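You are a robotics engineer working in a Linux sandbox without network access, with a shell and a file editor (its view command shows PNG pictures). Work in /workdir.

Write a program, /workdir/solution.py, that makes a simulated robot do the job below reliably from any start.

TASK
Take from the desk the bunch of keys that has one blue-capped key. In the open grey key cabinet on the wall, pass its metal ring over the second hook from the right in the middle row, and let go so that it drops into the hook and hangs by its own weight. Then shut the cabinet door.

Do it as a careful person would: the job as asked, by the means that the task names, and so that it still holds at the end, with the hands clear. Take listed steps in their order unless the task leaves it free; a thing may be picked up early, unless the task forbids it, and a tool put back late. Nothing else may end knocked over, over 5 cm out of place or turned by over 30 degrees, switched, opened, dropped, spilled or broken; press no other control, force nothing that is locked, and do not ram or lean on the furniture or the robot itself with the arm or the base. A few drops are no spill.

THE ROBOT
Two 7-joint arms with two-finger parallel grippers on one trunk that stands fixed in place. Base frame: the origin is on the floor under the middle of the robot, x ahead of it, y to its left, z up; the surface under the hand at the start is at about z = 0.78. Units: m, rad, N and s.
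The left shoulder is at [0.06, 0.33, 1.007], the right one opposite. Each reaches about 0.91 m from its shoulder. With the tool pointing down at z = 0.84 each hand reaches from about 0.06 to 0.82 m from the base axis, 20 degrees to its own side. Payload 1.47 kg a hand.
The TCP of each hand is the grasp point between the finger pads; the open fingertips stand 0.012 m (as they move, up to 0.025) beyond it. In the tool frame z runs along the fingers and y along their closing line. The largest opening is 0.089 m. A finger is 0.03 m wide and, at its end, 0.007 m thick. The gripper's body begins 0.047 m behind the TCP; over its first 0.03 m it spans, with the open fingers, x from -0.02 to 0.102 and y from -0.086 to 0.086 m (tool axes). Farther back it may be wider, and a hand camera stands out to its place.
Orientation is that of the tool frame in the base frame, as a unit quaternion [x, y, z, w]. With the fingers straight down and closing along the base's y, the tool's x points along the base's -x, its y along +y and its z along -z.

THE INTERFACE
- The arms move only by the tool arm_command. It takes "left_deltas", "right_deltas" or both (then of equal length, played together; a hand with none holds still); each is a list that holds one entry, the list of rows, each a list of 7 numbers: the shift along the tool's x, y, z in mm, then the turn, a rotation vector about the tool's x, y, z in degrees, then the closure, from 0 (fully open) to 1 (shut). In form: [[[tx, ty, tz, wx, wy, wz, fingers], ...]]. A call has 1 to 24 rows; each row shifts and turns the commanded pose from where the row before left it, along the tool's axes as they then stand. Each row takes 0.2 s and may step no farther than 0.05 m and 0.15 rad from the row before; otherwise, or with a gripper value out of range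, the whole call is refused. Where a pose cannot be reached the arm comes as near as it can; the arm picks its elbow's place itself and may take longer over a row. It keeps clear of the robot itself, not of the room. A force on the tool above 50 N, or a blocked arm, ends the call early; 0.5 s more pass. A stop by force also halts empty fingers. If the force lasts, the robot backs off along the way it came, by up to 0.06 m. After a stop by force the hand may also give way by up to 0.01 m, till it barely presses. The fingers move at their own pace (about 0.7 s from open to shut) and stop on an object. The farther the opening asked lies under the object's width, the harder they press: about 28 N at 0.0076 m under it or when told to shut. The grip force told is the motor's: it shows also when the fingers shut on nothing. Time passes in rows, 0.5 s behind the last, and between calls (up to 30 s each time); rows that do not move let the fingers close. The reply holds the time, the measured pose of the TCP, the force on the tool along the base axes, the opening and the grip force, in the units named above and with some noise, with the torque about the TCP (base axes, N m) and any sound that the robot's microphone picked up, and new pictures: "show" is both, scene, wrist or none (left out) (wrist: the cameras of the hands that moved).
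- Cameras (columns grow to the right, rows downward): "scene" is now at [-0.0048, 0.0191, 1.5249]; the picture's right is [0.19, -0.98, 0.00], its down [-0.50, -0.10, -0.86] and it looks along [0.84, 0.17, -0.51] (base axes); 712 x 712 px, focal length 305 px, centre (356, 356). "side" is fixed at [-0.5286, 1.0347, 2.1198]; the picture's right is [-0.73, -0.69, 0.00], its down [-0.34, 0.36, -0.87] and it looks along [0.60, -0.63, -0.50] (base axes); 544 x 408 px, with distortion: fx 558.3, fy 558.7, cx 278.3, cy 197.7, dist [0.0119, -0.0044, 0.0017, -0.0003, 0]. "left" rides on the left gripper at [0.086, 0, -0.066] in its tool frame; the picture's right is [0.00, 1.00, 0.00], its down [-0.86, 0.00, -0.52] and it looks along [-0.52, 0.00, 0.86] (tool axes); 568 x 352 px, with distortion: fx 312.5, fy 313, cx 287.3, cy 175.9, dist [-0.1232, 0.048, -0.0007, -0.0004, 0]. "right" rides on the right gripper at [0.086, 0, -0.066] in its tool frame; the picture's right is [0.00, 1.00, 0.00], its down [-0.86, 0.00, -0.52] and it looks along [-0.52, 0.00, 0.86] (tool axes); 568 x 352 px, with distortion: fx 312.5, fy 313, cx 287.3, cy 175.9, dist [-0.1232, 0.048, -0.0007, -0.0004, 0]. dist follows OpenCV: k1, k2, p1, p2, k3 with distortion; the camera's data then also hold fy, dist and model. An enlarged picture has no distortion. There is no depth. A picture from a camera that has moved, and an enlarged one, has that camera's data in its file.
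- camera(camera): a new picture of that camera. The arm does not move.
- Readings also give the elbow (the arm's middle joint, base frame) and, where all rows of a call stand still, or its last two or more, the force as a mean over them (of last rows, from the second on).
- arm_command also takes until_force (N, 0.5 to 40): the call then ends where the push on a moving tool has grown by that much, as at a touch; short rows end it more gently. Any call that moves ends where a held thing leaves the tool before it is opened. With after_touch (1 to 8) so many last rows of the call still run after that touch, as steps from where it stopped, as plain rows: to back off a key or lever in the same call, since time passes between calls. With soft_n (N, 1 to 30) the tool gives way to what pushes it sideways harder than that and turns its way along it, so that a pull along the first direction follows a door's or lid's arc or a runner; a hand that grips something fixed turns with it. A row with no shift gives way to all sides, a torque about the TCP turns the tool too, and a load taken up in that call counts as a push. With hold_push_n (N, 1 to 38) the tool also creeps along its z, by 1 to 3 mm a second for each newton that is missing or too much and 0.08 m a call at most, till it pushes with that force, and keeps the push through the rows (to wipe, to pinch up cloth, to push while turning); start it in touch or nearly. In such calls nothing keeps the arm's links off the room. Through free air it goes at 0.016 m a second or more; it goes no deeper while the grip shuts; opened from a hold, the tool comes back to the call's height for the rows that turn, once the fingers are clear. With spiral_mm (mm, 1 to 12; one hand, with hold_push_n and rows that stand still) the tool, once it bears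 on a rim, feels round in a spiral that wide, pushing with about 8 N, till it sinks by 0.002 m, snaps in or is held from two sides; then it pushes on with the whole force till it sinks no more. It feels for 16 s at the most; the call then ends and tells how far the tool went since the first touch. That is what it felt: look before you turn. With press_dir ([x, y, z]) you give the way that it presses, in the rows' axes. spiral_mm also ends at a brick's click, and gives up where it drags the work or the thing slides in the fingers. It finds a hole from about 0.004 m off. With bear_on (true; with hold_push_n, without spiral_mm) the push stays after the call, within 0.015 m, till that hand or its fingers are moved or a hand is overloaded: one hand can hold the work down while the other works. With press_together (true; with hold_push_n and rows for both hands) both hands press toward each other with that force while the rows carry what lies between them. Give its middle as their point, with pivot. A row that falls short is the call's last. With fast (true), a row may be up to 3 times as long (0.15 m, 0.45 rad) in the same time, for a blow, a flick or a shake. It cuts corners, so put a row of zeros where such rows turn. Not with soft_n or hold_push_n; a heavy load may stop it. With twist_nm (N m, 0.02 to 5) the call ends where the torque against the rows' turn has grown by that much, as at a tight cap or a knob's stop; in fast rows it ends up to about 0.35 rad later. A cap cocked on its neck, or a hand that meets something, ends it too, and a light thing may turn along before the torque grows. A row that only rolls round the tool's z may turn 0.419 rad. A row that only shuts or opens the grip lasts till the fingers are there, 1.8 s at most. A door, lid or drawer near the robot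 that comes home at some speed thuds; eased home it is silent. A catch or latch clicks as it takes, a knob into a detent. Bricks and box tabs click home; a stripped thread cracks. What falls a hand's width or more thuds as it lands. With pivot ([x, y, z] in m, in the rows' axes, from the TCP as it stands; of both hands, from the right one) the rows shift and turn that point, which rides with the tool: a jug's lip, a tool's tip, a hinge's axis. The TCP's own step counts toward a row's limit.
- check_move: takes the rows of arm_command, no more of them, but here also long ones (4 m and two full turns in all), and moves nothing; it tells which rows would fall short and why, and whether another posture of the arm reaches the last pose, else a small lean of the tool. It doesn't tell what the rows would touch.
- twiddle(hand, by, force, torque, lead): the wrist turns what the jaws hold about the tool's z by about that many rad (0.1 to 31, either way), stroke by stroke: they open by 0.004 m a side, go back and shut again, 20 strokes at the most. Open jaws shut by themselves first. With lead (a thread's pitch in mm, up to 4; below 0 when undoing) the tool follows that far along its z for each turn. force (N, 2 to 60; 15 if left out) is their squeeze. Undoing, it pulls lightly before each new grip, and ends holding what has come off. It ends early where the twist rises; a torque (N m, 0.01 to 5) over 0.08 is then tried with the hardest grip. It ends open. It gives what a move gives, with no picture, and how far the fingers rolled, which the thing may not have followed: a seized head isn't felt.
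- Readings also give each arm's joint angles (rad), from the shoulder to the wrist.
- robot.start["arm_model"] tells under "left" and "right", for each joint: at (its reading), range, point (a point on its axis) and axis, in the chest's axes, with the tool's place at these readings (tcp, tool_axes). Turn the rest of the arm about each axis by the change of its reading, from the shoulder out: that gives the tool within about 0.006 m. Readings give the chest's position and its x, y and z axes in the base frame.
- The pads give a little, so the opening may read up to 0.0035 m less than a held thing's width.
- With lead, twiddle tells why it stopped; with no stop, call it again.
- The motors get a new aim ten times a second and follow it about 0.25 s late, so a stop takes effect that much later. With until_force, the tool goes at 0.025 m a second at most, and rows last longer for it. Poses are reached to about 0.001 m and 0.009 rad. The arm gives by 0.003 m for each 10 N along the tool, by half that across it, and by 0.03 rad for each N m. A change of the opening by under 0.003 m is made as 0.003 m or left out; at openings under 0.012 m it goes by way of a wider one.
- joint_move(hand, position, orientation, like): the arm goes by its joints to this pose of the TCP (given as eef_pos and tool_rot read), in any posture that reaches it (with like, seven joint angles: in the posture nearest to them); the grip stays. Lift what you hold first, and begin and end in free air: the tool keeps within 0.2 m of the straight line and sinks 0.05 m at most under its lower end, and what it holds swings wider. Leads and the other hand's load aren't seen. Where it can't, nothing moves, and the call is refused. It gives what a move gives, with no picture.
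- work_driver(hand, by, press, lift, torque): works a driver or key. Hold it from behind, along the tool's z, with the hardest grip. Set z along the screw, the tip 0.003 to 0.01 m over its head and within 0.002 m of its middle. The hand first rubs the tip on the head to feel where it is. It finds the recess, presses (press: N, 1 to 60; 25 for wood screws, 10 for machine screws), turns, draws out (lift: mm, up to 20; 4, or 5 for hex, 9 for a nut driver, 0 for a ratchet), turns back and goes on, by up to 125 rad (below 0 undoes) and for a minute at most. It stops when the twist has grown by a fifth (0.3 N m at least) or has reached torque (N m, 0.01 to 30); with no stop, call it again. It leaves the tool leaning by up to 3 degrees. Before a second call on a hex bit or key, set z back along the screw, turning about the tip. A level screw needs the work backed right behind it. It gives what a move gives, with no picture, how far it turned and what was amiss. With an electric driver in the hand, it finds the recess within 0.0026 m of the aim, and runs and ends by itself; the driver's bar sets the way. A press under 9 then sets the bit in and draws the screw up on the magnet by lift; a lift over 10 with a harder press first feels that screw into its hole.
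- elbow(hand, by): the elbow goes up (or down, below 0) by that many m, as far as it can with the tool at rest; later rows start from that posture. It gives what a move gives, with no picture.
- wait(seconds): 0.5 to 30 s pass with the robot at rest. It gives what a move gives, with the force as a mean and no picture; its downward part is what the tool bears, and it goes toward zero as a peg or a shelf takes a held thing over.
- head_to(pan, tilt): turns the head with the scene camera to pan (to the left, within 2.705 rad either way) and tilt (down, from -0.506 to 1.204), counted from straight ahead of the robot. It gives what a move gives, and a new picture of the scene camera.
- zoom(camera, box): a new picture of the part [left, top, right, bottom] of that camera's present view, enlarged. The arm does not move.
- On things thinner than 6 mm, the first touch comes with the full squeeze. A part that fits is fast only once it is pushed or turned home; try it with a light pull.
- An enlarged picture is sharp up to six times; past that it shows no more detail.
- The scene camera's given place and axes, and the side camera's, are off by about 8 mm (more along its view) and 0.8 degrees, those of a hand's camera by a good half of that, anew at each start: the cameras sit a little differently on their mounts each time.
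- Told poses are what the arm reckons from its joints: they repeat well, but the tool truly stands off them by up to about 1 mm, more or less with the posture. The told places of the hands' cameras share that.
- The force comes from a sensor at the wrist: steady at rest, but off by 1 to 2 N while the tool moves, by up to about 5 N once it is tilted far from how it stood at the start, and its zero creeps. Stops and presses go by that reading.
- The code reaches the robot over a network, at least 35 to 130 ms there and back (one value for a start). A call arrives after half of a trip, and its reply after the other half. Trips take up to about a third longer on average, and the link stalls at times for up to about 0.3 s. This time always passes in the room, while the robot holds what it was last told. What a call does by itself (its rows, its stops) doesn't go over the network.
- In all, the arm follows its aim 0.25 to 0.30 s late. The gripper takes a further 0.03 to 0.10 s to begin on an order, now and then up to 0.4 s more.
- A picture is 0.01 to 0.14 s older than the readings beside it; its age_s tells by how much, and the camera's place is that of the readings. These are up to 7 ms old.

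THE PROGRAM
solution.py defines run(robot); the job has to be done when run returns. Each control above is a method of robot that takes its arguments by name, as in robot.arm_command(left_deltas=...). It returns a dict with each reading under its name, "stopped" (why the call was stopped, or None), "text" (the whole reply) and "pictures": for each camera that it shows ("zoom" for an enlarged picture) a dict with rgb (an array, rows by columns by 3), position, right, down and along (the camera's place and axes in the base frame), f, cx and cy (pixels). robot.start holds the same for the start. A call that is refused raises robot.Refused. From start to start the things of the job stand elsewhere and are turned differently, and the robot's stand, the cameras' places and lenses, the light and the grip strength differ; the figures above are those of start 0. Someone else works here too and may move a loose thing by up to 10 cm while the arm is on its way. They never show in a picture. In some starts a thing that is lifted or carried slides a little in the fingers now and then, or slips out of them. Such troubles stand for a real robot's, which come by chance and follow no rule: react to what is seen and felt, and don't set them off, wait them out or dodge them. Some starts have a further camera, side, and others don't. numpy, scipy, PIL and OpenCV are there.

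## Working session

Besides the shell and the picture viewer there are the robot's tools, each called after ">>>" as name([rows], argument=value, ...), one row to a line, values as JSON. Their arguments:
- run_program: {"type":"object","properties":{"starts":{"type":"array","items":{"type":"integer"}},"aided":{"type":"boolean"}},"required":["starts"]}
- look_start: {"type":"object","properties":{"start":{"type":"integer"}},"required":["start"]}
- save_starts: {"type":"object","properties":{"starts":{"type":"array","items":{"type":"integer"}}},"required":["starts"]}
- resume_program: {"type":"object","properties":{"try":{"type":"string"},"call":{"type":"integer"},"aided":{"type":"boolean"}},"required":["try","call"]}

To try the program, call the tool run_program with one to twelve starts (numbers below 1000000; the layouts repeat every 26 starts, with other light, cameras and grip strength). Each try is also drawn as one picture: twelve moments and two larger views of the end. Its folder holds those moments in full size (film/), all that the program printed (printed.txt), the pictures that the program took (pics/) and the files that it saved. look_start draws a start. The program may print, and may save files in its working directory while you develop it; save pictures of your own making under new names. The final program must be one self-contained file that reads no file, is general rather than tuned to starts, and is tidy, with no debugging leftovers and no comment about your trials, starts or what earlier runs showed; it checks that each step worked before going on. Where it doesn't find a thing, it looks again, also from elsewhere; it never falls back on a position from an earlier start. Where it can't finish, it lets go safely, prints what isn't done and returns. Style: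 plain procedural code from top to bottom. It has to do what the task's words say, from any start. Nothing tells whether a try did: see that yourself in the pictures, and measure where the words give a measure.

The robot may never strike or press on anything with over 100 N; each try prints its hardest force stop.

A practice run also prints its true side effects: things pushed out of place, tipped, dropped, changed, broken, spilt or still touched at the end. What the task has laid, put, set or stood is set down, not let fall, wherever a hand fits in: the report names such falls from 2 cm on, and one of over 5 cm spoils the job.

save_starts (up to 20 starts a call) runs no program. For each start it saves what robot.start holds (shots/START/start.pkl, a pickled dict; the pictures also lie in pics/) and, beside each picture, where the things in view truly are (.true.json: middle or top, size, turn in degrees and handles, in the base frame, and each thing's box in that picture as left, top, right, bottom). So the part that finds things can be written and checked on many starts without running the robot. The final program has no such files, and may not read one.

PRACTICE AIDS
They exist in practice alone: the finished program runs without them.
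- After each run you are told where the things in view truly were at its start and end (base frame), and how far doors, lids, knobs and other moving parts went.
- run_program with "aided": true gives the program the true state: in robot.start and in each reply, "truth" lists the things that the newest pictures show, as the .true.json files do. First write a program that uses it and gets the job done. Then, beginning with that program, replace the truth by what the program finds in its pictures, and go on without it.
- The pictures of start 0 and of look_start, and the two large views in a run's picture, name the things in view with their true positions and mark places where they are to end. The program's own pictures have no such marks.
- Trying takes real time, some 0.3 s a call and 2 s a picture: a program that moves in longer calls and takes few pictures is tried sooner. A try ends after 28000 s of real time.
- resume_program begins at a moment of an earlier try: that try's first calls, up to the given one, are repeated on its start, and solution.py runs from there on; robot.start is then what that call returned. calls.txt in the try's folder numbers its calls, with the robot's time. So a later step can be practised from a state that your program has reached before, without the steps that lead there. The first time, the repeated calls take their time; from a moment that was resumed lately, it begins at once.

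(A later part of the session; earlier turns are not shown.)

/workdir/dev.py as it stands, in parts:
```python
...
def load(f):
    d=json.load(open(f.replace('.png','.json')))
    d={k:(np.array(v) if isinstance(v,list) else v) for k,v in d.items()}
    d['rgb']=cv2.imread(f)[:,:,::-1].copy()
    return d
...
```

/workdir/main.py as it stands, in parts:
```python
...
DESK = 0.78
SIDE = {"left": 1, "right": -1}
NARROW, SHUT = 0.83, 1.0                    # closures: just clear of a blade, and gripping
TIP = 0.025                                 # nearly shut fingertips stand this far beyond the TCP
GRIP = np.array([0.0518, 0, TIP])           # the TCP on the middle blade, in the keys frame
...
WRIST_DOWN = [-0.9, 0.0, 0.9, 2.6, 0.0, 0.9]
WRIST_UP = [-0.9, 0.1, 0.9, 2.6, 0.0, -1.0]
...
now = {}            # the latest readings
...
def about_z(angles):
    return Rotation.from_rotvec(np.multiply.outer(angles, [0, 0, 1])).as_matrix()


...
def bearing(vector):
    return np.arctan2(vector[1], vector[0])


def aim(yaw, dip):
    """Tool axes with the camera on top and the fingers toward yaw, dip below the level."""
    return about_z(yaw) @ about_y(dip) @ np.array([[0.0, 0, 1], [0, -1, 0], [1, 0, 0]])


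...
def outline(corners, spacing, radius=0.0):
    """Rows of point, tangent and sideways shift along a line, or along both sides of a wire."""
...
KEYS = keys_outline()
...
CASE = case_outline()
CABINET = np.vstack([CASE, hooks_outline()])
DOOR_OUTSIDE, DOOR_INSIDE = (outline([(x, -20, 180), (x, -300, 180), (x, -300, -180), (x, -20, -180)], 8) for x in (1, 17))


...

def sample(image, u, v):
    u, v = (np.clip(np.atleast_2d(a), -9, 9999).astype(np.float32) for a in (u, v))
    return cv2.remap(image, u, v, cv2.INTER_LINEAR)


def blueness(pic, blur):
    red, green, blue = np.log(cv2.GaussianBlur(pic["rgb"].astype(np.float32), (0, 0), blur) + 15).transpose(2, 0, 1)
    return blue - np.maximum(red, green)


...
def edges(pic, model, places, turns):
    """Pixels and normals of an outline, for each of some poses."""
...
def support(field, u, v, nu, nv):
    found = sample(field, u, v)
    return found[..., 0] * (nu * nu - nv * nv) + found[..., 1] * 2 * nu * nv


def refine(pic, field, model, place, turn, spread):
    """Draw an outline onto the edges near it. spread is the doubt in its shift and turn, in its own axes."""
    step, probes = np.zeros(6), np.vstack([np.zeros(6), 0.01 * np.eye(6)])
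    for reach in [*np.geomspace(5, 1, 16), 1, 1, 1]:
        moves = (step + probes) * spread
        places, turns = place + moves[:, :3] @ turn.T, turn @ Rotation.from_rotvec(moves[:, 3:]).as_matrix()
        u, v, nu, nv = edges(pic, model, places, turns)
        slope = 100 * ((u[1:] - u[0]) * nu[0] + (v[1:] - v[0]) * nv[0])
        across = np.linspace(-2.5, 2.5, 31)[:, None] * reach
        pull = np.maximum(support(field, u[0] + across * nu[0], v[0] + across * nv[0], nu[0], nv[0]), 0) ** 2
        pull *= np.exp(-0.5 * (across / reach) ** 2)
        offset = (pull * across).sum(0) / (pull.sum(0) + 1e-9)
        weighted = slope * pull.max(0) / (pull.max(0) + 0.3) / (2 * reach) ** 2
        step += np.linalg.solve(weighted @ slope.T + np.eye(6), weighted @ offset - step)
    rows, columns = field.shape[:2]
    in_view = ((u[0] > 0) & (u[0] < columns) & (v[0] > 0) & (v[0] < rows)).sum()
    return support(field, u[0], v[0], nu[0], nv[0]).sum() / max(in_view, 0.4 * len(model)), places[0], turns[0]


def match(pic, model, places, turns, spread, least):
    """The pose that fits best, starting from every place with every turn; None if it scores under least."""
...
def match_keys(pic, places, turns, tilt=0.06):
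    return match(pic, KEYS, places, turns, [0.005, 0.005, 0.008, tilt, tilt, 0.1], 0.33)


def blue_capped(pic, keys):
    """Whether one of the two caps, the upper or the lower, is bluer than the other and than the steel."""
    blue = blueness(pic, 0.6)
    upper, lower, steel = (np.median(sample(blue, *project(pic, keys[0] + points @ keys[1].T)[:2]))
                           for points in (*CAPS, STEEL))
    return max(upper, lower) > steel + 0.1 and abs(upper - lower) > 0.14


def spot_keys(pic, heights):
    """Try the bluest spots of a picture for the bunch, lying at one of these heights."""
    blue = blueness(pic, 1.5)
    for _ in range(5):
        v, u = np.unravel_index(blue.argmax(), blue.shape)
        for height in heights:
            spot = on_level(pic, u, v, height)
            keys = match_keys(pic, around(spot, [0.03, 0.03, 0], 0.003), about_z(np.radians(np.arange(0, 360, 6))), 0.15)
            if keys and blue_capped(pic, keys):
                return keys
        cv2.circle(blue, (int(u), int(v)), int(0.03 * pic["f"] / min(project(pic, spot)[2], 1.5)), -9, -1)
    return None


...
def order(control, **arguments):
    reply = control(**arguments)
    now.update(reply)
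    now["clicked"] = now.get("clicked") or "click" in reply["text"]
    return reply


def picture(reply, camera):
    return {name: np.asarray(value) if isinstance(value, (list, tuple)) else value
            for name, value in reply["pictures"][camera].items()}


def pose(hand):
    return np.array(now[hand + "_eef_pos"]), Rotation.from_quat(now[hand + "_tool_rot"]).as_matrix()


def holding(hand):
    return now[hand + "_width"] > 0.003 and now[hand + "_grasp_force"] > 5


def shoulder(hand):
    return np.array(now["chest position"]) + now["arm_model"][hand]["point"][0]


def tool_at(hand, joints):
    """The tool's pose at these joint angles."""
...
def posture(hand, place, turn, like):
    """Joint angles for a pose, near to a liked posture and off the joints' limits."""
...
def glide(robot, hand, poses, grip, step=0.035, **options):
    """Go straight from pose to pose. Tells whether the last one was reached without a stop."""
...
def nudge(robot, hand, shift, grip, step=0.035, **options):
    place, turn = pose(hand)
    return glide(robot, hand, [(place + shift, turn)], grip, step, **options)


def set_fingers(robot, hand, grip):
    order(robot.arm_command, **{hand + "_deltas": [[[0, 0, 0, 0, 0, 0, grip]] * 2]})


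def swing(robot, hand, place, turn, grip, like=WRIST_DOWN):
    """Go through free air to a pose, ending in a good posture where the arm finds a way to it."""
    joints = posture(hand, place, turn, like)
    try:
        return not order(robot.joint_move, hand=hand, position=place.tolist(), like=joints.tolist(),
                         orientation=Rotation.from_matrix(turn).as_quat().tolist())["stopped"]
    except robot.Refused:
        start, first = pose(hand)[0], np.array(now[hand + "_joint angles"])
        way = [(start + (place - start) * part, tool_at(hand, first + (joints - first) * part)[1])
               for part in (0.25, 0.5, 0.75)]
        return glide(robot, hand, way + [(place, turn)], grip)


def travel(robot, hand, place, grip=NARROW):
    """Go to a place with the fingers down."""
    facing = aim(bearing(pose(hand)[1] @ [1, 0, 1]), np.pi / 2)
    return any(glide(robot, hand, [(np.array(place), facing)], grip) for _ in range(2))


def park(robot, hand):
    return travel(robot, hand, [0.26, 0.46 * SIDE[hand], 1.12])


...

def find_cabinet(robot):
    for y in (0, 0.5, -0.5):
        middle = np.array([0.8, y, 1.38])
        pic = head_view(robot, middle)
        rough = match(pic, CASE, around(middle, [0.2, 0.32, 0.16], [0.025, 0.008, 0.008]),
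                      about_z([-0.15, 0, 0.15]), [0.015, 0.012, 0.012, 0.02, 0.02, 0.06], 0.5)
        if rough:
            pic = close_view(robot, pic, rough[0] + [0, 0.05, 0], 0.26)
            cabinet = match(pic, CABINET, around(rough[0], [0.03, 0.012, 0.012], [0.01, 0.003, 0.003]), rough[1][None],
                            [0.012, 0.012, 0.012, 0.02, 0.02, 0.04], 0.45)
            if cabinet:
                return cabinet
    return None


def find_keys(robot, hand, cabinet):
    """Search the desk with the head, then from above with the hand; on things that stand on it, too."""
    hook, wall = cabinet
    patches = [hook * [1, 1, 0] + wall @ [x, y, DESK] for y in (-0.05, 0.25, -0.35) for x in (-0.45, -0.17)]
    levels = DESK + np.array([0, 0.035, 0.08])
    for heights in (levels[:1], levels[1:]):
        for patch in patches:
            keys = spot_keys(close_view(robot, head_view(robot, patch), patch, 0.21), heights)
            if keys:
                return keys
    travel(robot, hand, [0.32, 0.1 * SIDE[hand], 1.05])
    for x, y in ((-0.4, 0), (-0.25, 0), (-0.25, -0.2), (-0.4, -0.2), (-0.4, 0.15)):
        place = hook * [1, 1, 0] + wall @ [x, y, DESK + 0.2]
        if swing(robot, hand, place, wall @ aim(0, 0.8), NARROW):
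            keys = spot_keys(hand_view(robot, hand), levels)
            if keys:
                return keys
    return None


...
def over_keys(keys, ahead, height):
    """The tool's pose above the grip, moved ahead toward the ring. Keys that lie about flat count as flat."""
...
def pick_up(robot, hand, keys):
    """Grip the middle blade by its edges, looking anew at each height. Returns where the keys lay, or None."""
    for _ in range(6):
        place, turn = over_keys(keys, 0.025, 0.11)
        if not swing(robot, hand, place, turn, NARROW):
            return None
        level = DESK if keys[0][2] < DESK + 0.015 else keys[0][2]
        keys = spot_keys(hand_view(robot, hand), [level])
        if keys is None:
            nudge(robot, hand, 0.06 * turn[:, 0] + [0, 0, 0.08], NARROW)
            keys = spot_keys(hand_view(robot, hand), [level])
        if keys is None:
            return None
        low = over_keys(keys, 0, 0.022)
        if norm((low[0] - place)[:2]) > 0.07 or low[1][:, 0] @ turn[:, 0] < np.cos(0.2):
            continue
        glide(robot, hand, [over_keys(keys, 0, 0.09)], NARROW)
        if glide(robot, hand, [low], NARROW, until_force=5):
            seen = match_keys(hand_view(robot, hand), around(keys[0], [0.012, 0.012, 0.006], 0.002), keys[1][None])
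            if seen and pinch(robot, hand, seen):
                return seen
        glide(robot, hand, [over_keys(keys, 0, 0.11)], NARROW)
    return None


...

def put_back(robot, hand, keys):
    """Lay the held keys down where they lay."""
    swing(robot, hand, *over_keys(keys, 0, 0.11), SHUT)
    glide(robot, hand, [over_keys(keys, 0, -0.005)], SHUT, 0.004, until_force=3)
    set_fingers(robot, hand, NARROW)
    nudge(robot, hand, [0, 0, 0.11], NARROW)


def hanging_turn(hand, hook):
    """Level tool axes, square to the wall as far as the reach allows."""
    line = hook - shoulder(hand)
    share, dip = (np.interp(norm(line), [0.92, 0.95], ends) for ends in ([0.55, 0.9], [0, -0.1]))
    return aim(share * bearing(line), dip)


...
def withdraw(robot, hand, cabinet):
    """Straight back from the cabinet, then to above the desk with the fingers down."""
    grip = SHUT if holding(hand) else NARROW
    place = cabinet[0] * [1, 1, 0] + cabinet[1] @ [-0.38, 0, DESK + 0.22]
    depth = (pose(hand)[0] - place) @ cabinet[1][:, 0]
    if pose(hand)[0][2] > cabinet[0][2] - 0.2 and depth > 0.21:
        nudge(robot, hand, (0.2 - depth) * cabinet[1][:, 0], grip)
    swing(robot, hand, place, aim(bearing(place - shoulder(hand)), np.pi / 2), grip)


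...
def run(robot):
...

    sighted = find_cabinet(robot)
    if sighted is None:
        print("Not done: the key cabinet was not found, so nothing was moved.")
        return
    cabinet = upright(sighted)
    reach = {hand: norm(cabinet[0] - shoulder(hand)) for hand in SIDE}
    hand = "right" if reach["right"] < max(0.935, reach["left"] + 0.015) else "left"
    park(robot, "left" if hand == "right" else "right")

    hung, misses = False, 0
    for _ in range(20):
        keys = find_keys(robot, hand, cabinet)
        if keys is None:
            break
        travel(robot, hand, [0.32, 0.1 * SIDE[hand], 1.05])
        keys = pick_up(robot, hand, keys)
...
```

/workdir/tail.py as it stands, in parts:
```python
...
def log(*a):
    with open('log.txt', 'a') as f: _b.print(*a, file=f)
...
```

>>> resume_program(try="011_start8", call=29)

```text
start 8: the program ran to its end; ended at 76 s after 19 calls; force stops 0; side effects: key bunch is still touched; picture: runs/012_start8/film.png
truly, at the start (base frame, m): bunch of keys middle [0.343, 0.015, 0.783], turned 148.0 degrees; middle fourth key hook top [0.766, -0.053, 1.388], turned -90.0 degrees; key cabinet door middle [0.563, 0.18, 1.38], turned to 105.0 degrees (shut 0.0, open 105.0); right code wheel middle [0.713, 0.39, 1.308], turned to 0.0 degrees (shut 0.0, open 300.0); middle code wheel middle [0.713, 0.45, 1.308], turned to 0.0 degrees (shut 0.0, open 300.0); key safe door middle [0.723, 0.449, 1.283], turned to 0.0 degrees (shut 0.0, open 110.0); alarm test key middle [0.355, 0.302, 0.806], slid to -0.0 (shut 0.0, open 0.002); alarm battery flap middle [0.407, 0.33, 0.805], turned to -0.0 degrees (shut 0.0, open 110.0); left code wheel middle [0.713, 0.51, 1.308], turned to 0.0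 degrees (shut 0.0, open 300.0); carbon monoxide alarm middle [0.375, 0.33, 0.792], turned -90.0 degrees; alkaline battery middle [0.399, 0.328, 0.791], turned -90.0 degrees; key card middle [0.34, -0.34, 0.781], turned -104.0 degrees
truly, at the end (base frame, m): bunch of keys middle [0.336, 0.019, 0.876], turned 147.0 degrees; middle fourth key hook top [0.766, -0.053, 1.388], turned -90.0 degrees; key cabinet door middle [0.563, 0.18, 1.38], turned to 105.0 degrees (shut 0.0, open 105.0); terminal C key middle [0.449, -0.121, 0.816], slid to -0.0 (shut 0.0, open 0.002); terminal 7 key middle [0.474, -0.121, 0.816], slid to -0.0 (shut 0.0, open 0.002); terminal 0 key middle [0.449, -0.15, 0.816], slid to -0.0 (shut 0.0, open 0.002); terminal 4 key middle [0.499, -0.121, 0.816], slid to -0.0 (shut 0.0, open 0.002); print key middle [0.565, 0.075, 0.867], slid to -0.0 (shut 0.0, open 0.002); terminal 8 key middle [0.474, -0.15, 0.816], slid to -0.0 (shut 0.0, open 0.002); terminal OK key middle [0.449, -0.179, 0.816], slid to -0.0 (shut 0.0, open 0.002); printer power key middle [0.565, 0.13, 0.867], slid to -0.0 (shut 0.0, open 0.002); terminal 5 key middle [0.499, -0.15, 0.816], slid to -0.0 (shut 0.0, open 0.002); terminal 1 key middle [0.524, -0.121, 0.816], slid to -0.0 (shut 0.0, open 0.002); terminal 9 key middle [0.474, -0.179, 0.816], slid to -0.0 (shut 0.0, open 0.002); terminal 2 key middle [0.524, -0.15, 0.816], slid to -0.0 (shut 0.0, open 0.002); alarm test key middle [0.355, 0.302, 0.806], slid to -0.0 (shut 0.0, open 0.002)
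truly, parts that move: key cabinet door turns from 0 (shut) to 105 (open) degrees: 105 at the start, 105 to 105 on the way, 105 at the end; right code wheel turns from 0 (shut) to 300 (open) degrees: 0 at the start, 0 to 0 on the way, 0 at the end; middle code wheel turns from 0 (shut) to 300 (open) degrees: 0 at the start, 0 to 0 on the way, 0 at the end; key safe door turns from 0 (shut) to 110 (open) degrees: 0 at the start, 0 to 0 on the way, 0 at the end; alarm test key slides from 0 (shut) to 2 (open) mm: -0 at the start, -0 to -0 on the way, -0 at the end; alarm battery flap turns from 0 (shut) to 110 (open) degrees: -0 at the start, -0 to -0 on the way, -0 at the end; left code wheel turns from 0 (shut) to 300 (open) degrees: 0 at the start, 0 to 0 on the way, 0 at the end; terminal C key slides from 0 (shut) to 2 (open) mm: -0 at the start, -0 to -0 on the way, -0 at the end
start [0.3164 0.0312 0.9058] [ 0.23 -0.02  0.72  2.24  0.01  0.91  1.49] 0.0088
same REFUSED it found no way there; nothing moved
same2 REFUSED it found no way there; nothing moved
far REFUSED it found no way there; nothing moved
farther REFUSED it found no way there; nothing moved
high ok 3.9 [ 0.12 -0.45  0.56  2.85 -0.44 -0.74  0.5 ] like [ 0.09 -0.45  0.58  2.85 -0.45 -0.76  0.52] 0.0083
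   back ok 3.1 [ 0.02 -0.02  0.93  2.24  0.02  0.91  1.48] like [ 0.23 -0.02  0.72  2.24  0.01  0.91  1.49] 0.0083
dip ok 2.9 [ 0.12 -0.35  0.58  2.84 -0.52 -0.57  0.52] like [ 0.1  -0.35  0.59  2.84 -0.54 -0.58  0.53] 0.0083
   back ok 2.8 [ 0.12 -0.02  0.83  2.25  0.02  0.91  1.48] like [ 0.23 -0.02  0.72  2.24  0.01  0.91  1.49] 0.0083
nolike ok 4.2 [ 1.96 -1.03 -1.17  2.73 -2.6   0.65  1.82] like None 0.0083
   back ok 4.1 [ 0.4  -0.01  0.55  2.24  0.    0.91  1.49] like [ 0.23 -0.02  0.72  2.24  0.01  0.91  1.49] 0.0083
roll 1.0 ok 1.3 [ 0.41 -0.01  0.55  2.24  0.01  0.91  1.01] like [ 0.23 -0.02  0.72  2.24  0.01  0.91  1.  ] 0.0083
  after roll REFUSED it found no way there; nothing moved
roll 0.5 ok 1.4 [ 0.42 -0.02  0.54  2.24  0.01  0.92  0.51] like [ 0.23 -0.02  0.72  2.24  0.01  0.91  0.5 ] 0.0083
  after roll REFUSED it found no way there; nothing moved
roll 0.0 ok 1.4 [ 0.42 -0.01  0.53  2.24  0.01  0.92  0.  ] like [ 0.23 -0.02  0.72  2.24  0.01  0.91  0.  ] 0.0083
  after roll ok 3.2 [ 0.01 -0.16  0.82  2.91 -0.1  -0.99  0.15] like [-0.01 -0.17  0.84  2.91 -0.11 -0.98  0.17] 0.0083
   back REFUSED it found no way there; nothing moved
   back higher REFUSED it found no way there; nothing moved
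```

```bash
cd /workdir && cat > exp1.py <<'E'

def run(robot):
    import pickle
    now.update(robot.start)
    hand='right'
    if 'arm_model' not in now: now['arm_model']=pickle.load(open('/workdir/shots/8/start.pkl','rb'))['arm_model']
    p0,T0=pose(hand); q0=np.array(now[hand+'_joint angles'])
    print('start',p0,q0.round(2),now[hand+'_width'])
    def jm(p,T,q,tag):
        t=now['time']
        try:
            a=dict(hand=hand,position=p.tolist(),orientation=Rotation.from_matrix(T).as_quat().tolist())
            if q is not None: a['like']=q.tolist()
            order(robot.joint_move,**a)
            print(tag,'ok',round(now['time']-t,1),np.round(now[hand+'_joint angles'],2),'like',None if q is None else q.round(2),now[hand+'_width']); return True
        except robot.Refused as e:
            print(tag,'REF',end='; '); return False
    def low(x,y,z,dip):
        p=np.array([x,y,z]); T=aim(bearing(p-shoulder(hand)),dip); return p,T,posture(hand,p,T,WRIST_UP)
    p,T,q=low(0.356,0.03,1.02,0.25)
    def walk(goal,tag):
        for _ in range(6):
            a=np.array(now[hand+'_joint angles'])
            for t in np.linspace(1,0.1,10):
                x=a+(goal-a)*t
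                if jm(*tool_at(hand,x),x,f'{tag} {t:.1f}'): break
            if t==1: return
    walk(q,'go'); walk(q0,'back')
    p,T,q=low(0.40,0.1,1.02,0.25)
    walk(q,'go2'); walk(q0,'back')
    q1=q0.copy(); q1[6]=-2.5
    walk(q1,'roll'); walk(q,'go3'); walk(q1,'back')
    try:
        print(robot.check_move(right_deltas=[[[0,0,-100,0,0,0,1]]])['text'][:300])
    except Exception as e: print(e)
E
cat main.py exp1.py > solution.py
```

```text
(no output)
```

>>> resume_program(try="011_start8", call=29)

```text
start 8: the program ran to its end; ended at 74 s after 38 calls; force stops 0; side effects: none; picture: runs/013_start8/film.png
truly, at the start (base frame, m): bunch of keys middle [0.343, 0.015, 0.783], turned 148.0 degrees; middle fourth key hook top [0.766, -0.053, 1.388], turned -90.0 degrees; key cabinet door middle [0.563, 0.18, 1.38], turned to 105.0 degrees (shut 0.0, open 105.0); right code wheel middle [0.713, 0.39, 1.308], turned to 0.0 degrees (shut 0.0, open 300.0); middle code wheel middle [0.713, 0.45, 1.308], turned to 0.0 degrees (shut 0.0, open 300.0); key safe door middle [0.723, 0.449, 1.283], turned to 0.0 degrees (shut 0.0, open 110.0); alarm test key middle [0.355, 0.302, 0.806], slid to -0.0 (shut 0.0, open 0.002); alarm battery flap middle [0.407, 0.33, 0.805], turned to -0.0 degrees (shut 0.0, open 110.0); left code wheel middle [0.713, 0.51, 1.308], turned to 0.0 degrees (shut 0.0, open 300.0); carbon monoxide alarm middle [0.375, 0.33, 0.792], turned -90.0 degrees; alkaline battery middle [0.399, 0.328, 0.791], turned -90.0 degrees; key card middle [0.34, -0.34, 0.781], turned -104.0 degrees
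truly, at the end (base frame, m): bunch of keys middle [0.292, 0.051, 0.783], turned -21.0 degrees; middle fourth key hook top [0.766, -0.053, 1.388], turned -90.0 degrees; key cabinet door middle [0.563, 0.18, 1.38], turned to 105.0 degrees (shut 0.0, open 105.0); terminal C key middle [0.449, -0.121, 0.816], slid to -0.0 (shut 0.0, open 0.002); terminal 7 key middle [0.474, -0.121, 0.816], slid to -0.0 (shut 0.0, open 0.002); terminal 0 key middle [0.449, -0.15, 0.816], slid to -0.0 (shut 0.0, open 0.002); terminal 4 key middle [0.499, -0.121, 0.816], slid to -0.0 (shut 0.0, open 0.002); print key middle [0.565, 0.075, 0.867], slid to -0.0 (shut 0.0, open 0.002); terminal 8 key middle [0.474, -0.15, 0.816], slid to -0.0 (shut 0.0, open 0.002); terminal OK key middle [0.449, -0.179, 0.816], slid to -0.0 (shut 0.0, open 0.002); printer power key middle [0.565, 0.13, 0.867], slid to -0.0 (shut 0.0, open 0.002); terminal 5 key middle [0.499, -0.15, 0.816], slid to -0.0 (shut 0.0, open 0.002); terminal 1 key middle [0.524, -0.121, 0.816], slid to -0.0 (shut 0.0, open 0.002); terminal 9 key middle [0.474, -0.179, 0.816], slid to -0.0 (shut 0.0, open 0.002); terminal 2 key middle [0.524, -0.15, 0.816], slid to -0.0 (shut 0.0, open 0.002); terminal 6 key middle [0.499, -0.179, 0.816], slid to -0.0 (shut 0.0, open 0.002)
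truly, parts that move: key cabinet door turns from 0 (shut) to 105 (open) degrees: 105 at the start, 105 to 105 on the way, 105 at the end; right code wheel turns from 0 (shut) to 300 (open) degrees: 0 at the start, 0 to 0 on the way, 0 at the end; middle code wheel turns from 0 (shut) to 300 (open) degrees: 0 at the start, 0 to 0 on the way, 0 at the end; key safe door turns from 0 (shut) to 110 (open) degrees: 0 at the start, 0 to 0 on the way, 0 at the end; alarm test key slides from 0 (shut) to 2 (open) mm: -0 at the start, -0 to -0 on the way, -0 at the end; alarm battery flap turns from 0 (shut) to 110 (open) degrees: -0 at the start, -0 to -0 on the way, -0 at the end; left code wheel turns from 0 (shut) to 300 (open) degrees: 0 at the start, 0 to 0 on the way, 0 at the end; terminal C key slides from 0 (shut) to 2 (open) mm: -0 at the start, -0 to -0 on the way, -0 at the end
start [0.3164 0.0312 0.9058] [ 0.23 -0.02  0.72  2.24  0.01  0.91  1.49] 0.0088
go 1.0 REF; go 0.9 REF; go 0.8 REF; go 0.7 REF; go 0.6 ok 2.9 [ 0.05 -0.11  0.8   2.64 -0.16 -0.23  0.78] like [ 0.09 -0.11  0.79  2.64 -0.06 -0.23  0.69] 0.0083
go 1.0 ok 1.7 [ 0.   -0.18  0.83  2.91 -0.11 -0.98  0.17] like [-0.01 -0.17  0.84  2.91 -0.11 -0.98  0.17] 0.0083
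back 1.0 REF; back 0.9 REF; back 0.8 REF; back 0.7 REF; back 0.6 ok 2.6 [ 0.15 -0.08  0.75  2.51 -0.04  0.15  0.96] like [ 0.14 -0.08  0.76  2.51 -0.03  0.16  0.96] 0.0083
back 1.0 ok 1.6 [ 0.12 -0.02  0.84  2.24  0.02  0.91  1.49] like [ 0.23 -0.02  0.72  2.24  0.01  0.91  1.49] 0.0083
go2 1.0 REF; go2 0.9 REF; go2 0.8 REF; go2 0.7 REF; go2 0.6 REF; go2 0.5 ok 2.5 [ 0.06  0.08  0.9   2.44  0.06 -0.    0.65] like [ 0.08  0.08  0.87  2.43  0.06 -0.01  0.65] 0.0083
go2 1.0 REF; go2 0.9 ok 2.4 [ 0.08  0.16  0.87  2.61  0.09 -0.83 -0.09] like [ 0.05  0.17  0.91  2.61  0.1  -0.83 -0.1 ] 0.0083
go2 1.0 ok 0.9 [ 0.1   0.17  0.85  2.62  0.1  -0.92 -0.17] like [ 0.05  0.18  0.91  2.63  0.1  -0.92 -0.18] 0.0083
back 1.0 REF; back 0.9 REF; back 0.8 REF; back 0.7 REF; back 0.6 REF; back 0.5 REF; back 0.4 ok 2.0 [ 0.12  0.1   0.85  2.47  0.16 -0.2   0.41] like [ 0.15  0.09  0.8   2.47  0.06 -0.19  0.49] 0.0083
back 1.0 REF; back 0.9 REF; back 0.8 REF; back 0.7 REF; back 0.6 ok 2.1 [0.24 0.03 0.72 2.33 0.07 0.47 1.06] like [0.19 0.03 0.77 2.34 0.07 0.47 1.06] 0.0083
back 1.0 ok 1.3 [ 0.24 -0.02  0.71  2.25  0.01  0.91  1.49] like [ 0.23 -0.02  0.72  2.24  0.01  0.91  1.49] 0.0083
roll 1.0 ok 4.4 [ 0.32 -0.02  0.63  2.24  0.01  0.91 -2.01] like [ 0.23 -0.02  0.72  2.24  0.01  0.91 -2.5 ] 0.0
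go3 1.0 ok 2.8 [ 0.08  0.18  0.88  2.62  0.1  -0.93 -0.18] like [ 0.05  0.18  0.91  2.63  0.1  -0.92 -0.18] 0.0
back 1.0 ok 3.4 [ 0.15 -0.03  0.8   2.25  0.03  0.91 -2.51] like [ 0.23 -0.02  0.72  2.24  0.01  0.91 -2.5 ] 0.0
every row is in reach
```

```bash
cd /workdir && cp main.py main_v11.py && python3 - <<'E'
s=open('main.py').read()
def rep(a,b):
    global s
    assert s.count(a)==1,(s.count(a),a)
    s=s.replace(a,b)
i=s.index('def swing('); j=s.index('def travel(')
s=s[:i]+'''def by_joints(robot, hand, place, turn, joints):
    """Tells whether the arm found a way to the pose in this posture."""
    try:
        order(robot.joint_move, hand=hand, position=place.tolist(), like=joints.tolist(),
              orientation=Rotation.from_matrix(turn).as_quat().tolist())
    except robot.Refused:
        return False
    return True


def swing(robot, hand, place, turn, grip, like=WRIST_DOWN):
    """Go through free air to a pose and a good posture: in one go, else in stages, else by rows."""
    joints = posture(hand, place, turn, like)
    for stages_left in range(4, -1, -1):
        if by_joints(robot, hand, place, turn, joints):
            return not now["stopped"]
        start, first = pose(hand)[0], np.array(now[hand + "_joint angles"])
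        way = [(start + (place - start) * part, first + (joints - first) * part) for part in (0.2, 0.4, 0.6)]
        way = [(point, tool_at(hand, angles)[1], angles) for point, angles in way]
        if not stages_left or not any(by_joints(robot, hand, *stage) for stage in way[::-1]):
            return glide(robot, hand, [stage[:2] for stage in way] + [(place, turn)], grip)
        if now["stopped"]:
            return False


'''+s[j:]
rep('''    rows, columns = field.shape[:2]
    in_view = ((u[0] > 0) & (u[0] < columns) & (v[0] > 0) & (v[0] < rows)).sum()
    return support(field, u[0], v[0], nu[0], nv[0]).sum() / max(in_view, 0.4 * len(model)), places[0], turns[0]
''','''    shown = max(in_view(pic, u[0], v[0]), 0.4)
    return support(field, u[0], v[0], nu[0], nv[0]).mean() / shown, places[0], turns[0]
''')
rep('''def sample(image''','''def in_view(pic, u, v):
    """The share of these pixels that lie in the picture."""
    rows, columns = pic["rgb"].shape[:2]
    return np.mean((u > 0) & (u < columns) & (v > 0) & (v < rows))


def sample(image''')
rep("tilt, tilt, 0.1], 0.33)","tilt, tilt, 0.1], 0.4)")
rep('''    blue = blueness(pic, 1.5)
    for _ in range(5):''','''    blue, turns = blueness(pic, 1.5), about_z(np.radians(np.arange(0, 360, 6)))
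    for _ in range(5):''')
rep('''0.003), about_z(np.radians(np.arange(0, 360, 6))), 0.15)
            if keys and blue_capped(pic, keys):''','''0.003), turns, 0.15)
            if keys and in_view(pic, *edges(pic, KEYS, *keys)[:2]) > 0.93 and blue_capped(pic, keys):''')
rep('''    """Grip the middle blade by its edges, looking anew at each height. Returns where the keys lay, or None."""
''','''    """Grip the middle blade by its edges, looking anew at each height. Returns where the keys lay, or None."""
    travel(robot, hand, [0.32, 0.1 * SIDE[hand], 1.05])
''')
i=s.index('def put_back('); j=s.index('def hanging_turn(')
s=s[:i]+'''def put_down(robot, hand, keys):
    """Lay the held keys down in this pose."""
    swing(robot, hand, *over_keys(keys, 0, 0.11), SHUT)
    if holding(hand):
        glide(robot, hand, [over_keys(keys, 0, -0.005)], SHUT, 0.004, until_force=3)
        set_fingers(robot, hand, NARROW)
        nudge(robot, hand, [0, 0, 0.11], NARROW)


def bring_in_reach(robot, hand, keys, cabinet):
    """Where the keys lie too far from this hand, the other one moves them to the middle of the desk."""
    span = {side: norm((over_keys(keys, 0, 0)[0] - shoulder(side))[:2]) for side in SIDE}
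    if span[hand] < max(0.68, span[OTHER[hand]]):
        return keys
    park(robot, hand)
    keys = pick_up(robot, OTHER[hand], keys)
    if keys:
        keys = on_desk(cabinet, -0.45, -0.05), about_z(bearing(keys[1][:, 0]))
        put_down(robot, OTHER[hand], keys)
    park(robot, OTHER[hand])
    return keys


'''+s[j:]
rep('''SIDE = {"left": 1, "right": -1}
''','''SIDE = {"left": 1, "right": -1}
OTHER = {"left": "right", "right": "left"}
''')
rep('''def find_cabinet(''','''def on_desk(cabinet, x, y, height=0.0):
    """A place over the desk; x and y count from the hook, in the cabinet's axes."""
    return cabinet[0] * [1, 1, 0] + cabinet[1] @ [x, y, DESK + height]


def find_cabinet(''')
rep('''    hook, wall = cabinet
    patches = [hook * [1, 1, 0] + wall @ [x, y, DESK] for y in''','''    patches = [on_desk(cabinet, x, y) for y in''')
rep('''        place = hook * [1, 1, 0] + wall @ [x, y, DESK + 0.2]
        if swing(robot, hand, place, wall @ aim(0, 0.8), NARROW):''','''        if swing(robot, hand, on_desk(cabinet, x, y, 0.2), cabinet[1] @ aim(0, 0.8), NARROW):''')
rep("place = cabinet[0] * [1, 1, 0] + cabinet[1] @ [-0.38, 0, DESK + 0.22]","place = on_desk(cabinet, -0.38, 0, 0.22)")
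rep('''park(robot, "left" if hand == "right" else "right")''','park(robot, OTHER[hand])')
rep('''        travel(robot, hand, [0.32, 0.1 * SIDE[hand], 1.05])
        keys = pick_up(robot, hand, keys)
        seen''','''        keys = bring_in_reach(robot, hand, keys, cabinet)
        keys = keys and pick_up(robot, hand, keys)
        seen''')
rep("put_back(robot, hand, keys)","put_down(robot, hand, keys)")
open('main.py','w').write(s)
E
cat main.py tail.py > solution.py; python3 -c "import solution"; sed -n '/^def run/,$p' main.py; awk 'length>120{print FILENAME": "FNR": "length}' main.py
```

```text
def run(robot):
    now.clear()
    camera_error.clear()
    now.update(robot.start)

    sighted = find_cabinet(robot)
    if sighted is None:
        print("Not done: the key cabinet was not found, so nothing was moved.")
        return
    cabinet = upright(sighted)
    reach = {hand: norm(cabinet[0] - shoulder(hand)) for hand in SIDE}
    hand = "right" if reach["right"] < max(0.935, reach["left"] + 0.015) else "left"
    park(robot, OTHER[hand])

    hung, misses = False, 0
    for _ in range(20):
        keys = find_keys(robot, hand, cabinet)
        if keys is None:
            break
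        keys = bring_in_reach(robot, hand, keys, cabinet)
        keys = keys and pick_up(robot, hand, keys)
        seen = keys and carry(robot, hand, cabinet)
        if seen:
            cabinet, ring = seen
            hung = hang(robot, hand, cabinet, ring)
        withdraw(robot, hand, cabinet)
        if holding(hand):
            put_down(robot, hand, keys)
        park(robot, hand)
        if seen and not hung:
            hung = keys_hang(close_view(robot, head_view(robot, sighted[0]), sighted[0], 0.14), sighted)
        misses = 0 if keys else misses + 1
        if hung or misses == 4:
            break

    if not hung:
        print("Not done: the keys do not hang on their hook, and the cabinet door was left open.")
    elif not shut_door(robot, cabinet, sighted):
        print("Not done: the keys hang on their hook, but the cabinet door is not shut.")
    else:
        print("Done: the keys hang on their hook and the cabinet door is shut.")
main.py: 127: 123
```

```bash
cd /workdir && python3 - <<'E'
s=open('main.py').read()
a='''DOOR_OUTSIDE, DOOR_INSIDE = (outline([(x, -20, 180), (x, -300, 180), (x, -300, -180), (x, -20, -180)], 8) for x in (1, 17))'''
assert a in s
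s=s.replace(a,'''DOOR_OUTSIDE, DOOR_INSIDE = (outline([(x, -20, 180), (x, -300, 180), (x, -300, -180), (x, -20, -180)], 8)
                             for x in (1, 17))''')
open('main.py','w').write(s)
E
cat main.py tail.py > solution.py; python3 -c "import solution"
cat > summ.py <<'E'
import sys,glob,re
for d in sorted(glob.glob(f'runs/{sys.argv[1]}*')):
    L=open(d+'/log.txt').read().split('\n')
    ev=[]
    for l in L:
        m=re.match(r'\s*(\d+)\s+[\d.]+ (\S+) [lr] \[(.*?)\]',l)
        if 'left the tool' in l: ev.append(f"DROP@{m.group(1)}:{m.group(2).split('<')[-1]}:z{float(m.group(3).split(',')[2]):.2f}")
        elif 'REFUSED' in l: ev.append('r')
        elif 'short' in l or 'reach' in l.replace('bring_in_reach',''): ev.append(f'SHORT@{m.group(1)}')
        elif 'put_down' in l and 'set_fingers' in l: ev.append(f'PUT@{m.group(1)}')
        elif 'set_fingers<hang' in l: ev.append(f'REL@{m.group(1)}')
        elif 'DOOR' in l: ev.append('D'+l.split()[1])
        elif 'click' in l: ev.append('click')
        elif m and 'in row' in l and not re.search('pinch|ring_on_hook|press_home',l): ev.append(f'STOP@{m.group(1)}:{m.group(2)}')
        elif 'thud' in l: ev.append(f'thud@{m.group(1)}')
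        elif re.search(r'\] (KEYS|CAB|CASE|FINGERS)',l) and 'rot' not in l: ev.append('x'+l.split()[1][0]+l.split()[0])
    print(d[5:],' '.join(ev),'|',open(d+'/printed.txt').read().strip().split('\n')[0][:9])
E
python3 summ.py 011
```

```text
011_start0 r SHORT@7 r SHORT@14 xK[21] xK[21] xK[21] xK[21] xK[21] xK[28] REL@54 D105.5 D27.4 click D-1.2 | Done: the
011_start10 REL@29 D104.7 D27.4 click D1.9 | Done: the
011_start6 DROP@17:pick_up:z0.91 r r SHORT@34 r DROP@37:put_back:z0.98 STOP@39:glide<put_back REL@68 D105.5 D27.5 click D-1.4 | Done: the
011_start8 DROP@17:pick_up:z0.90 r REL@41 D105.0 D29.6 click D-0.8 | Done: the
```

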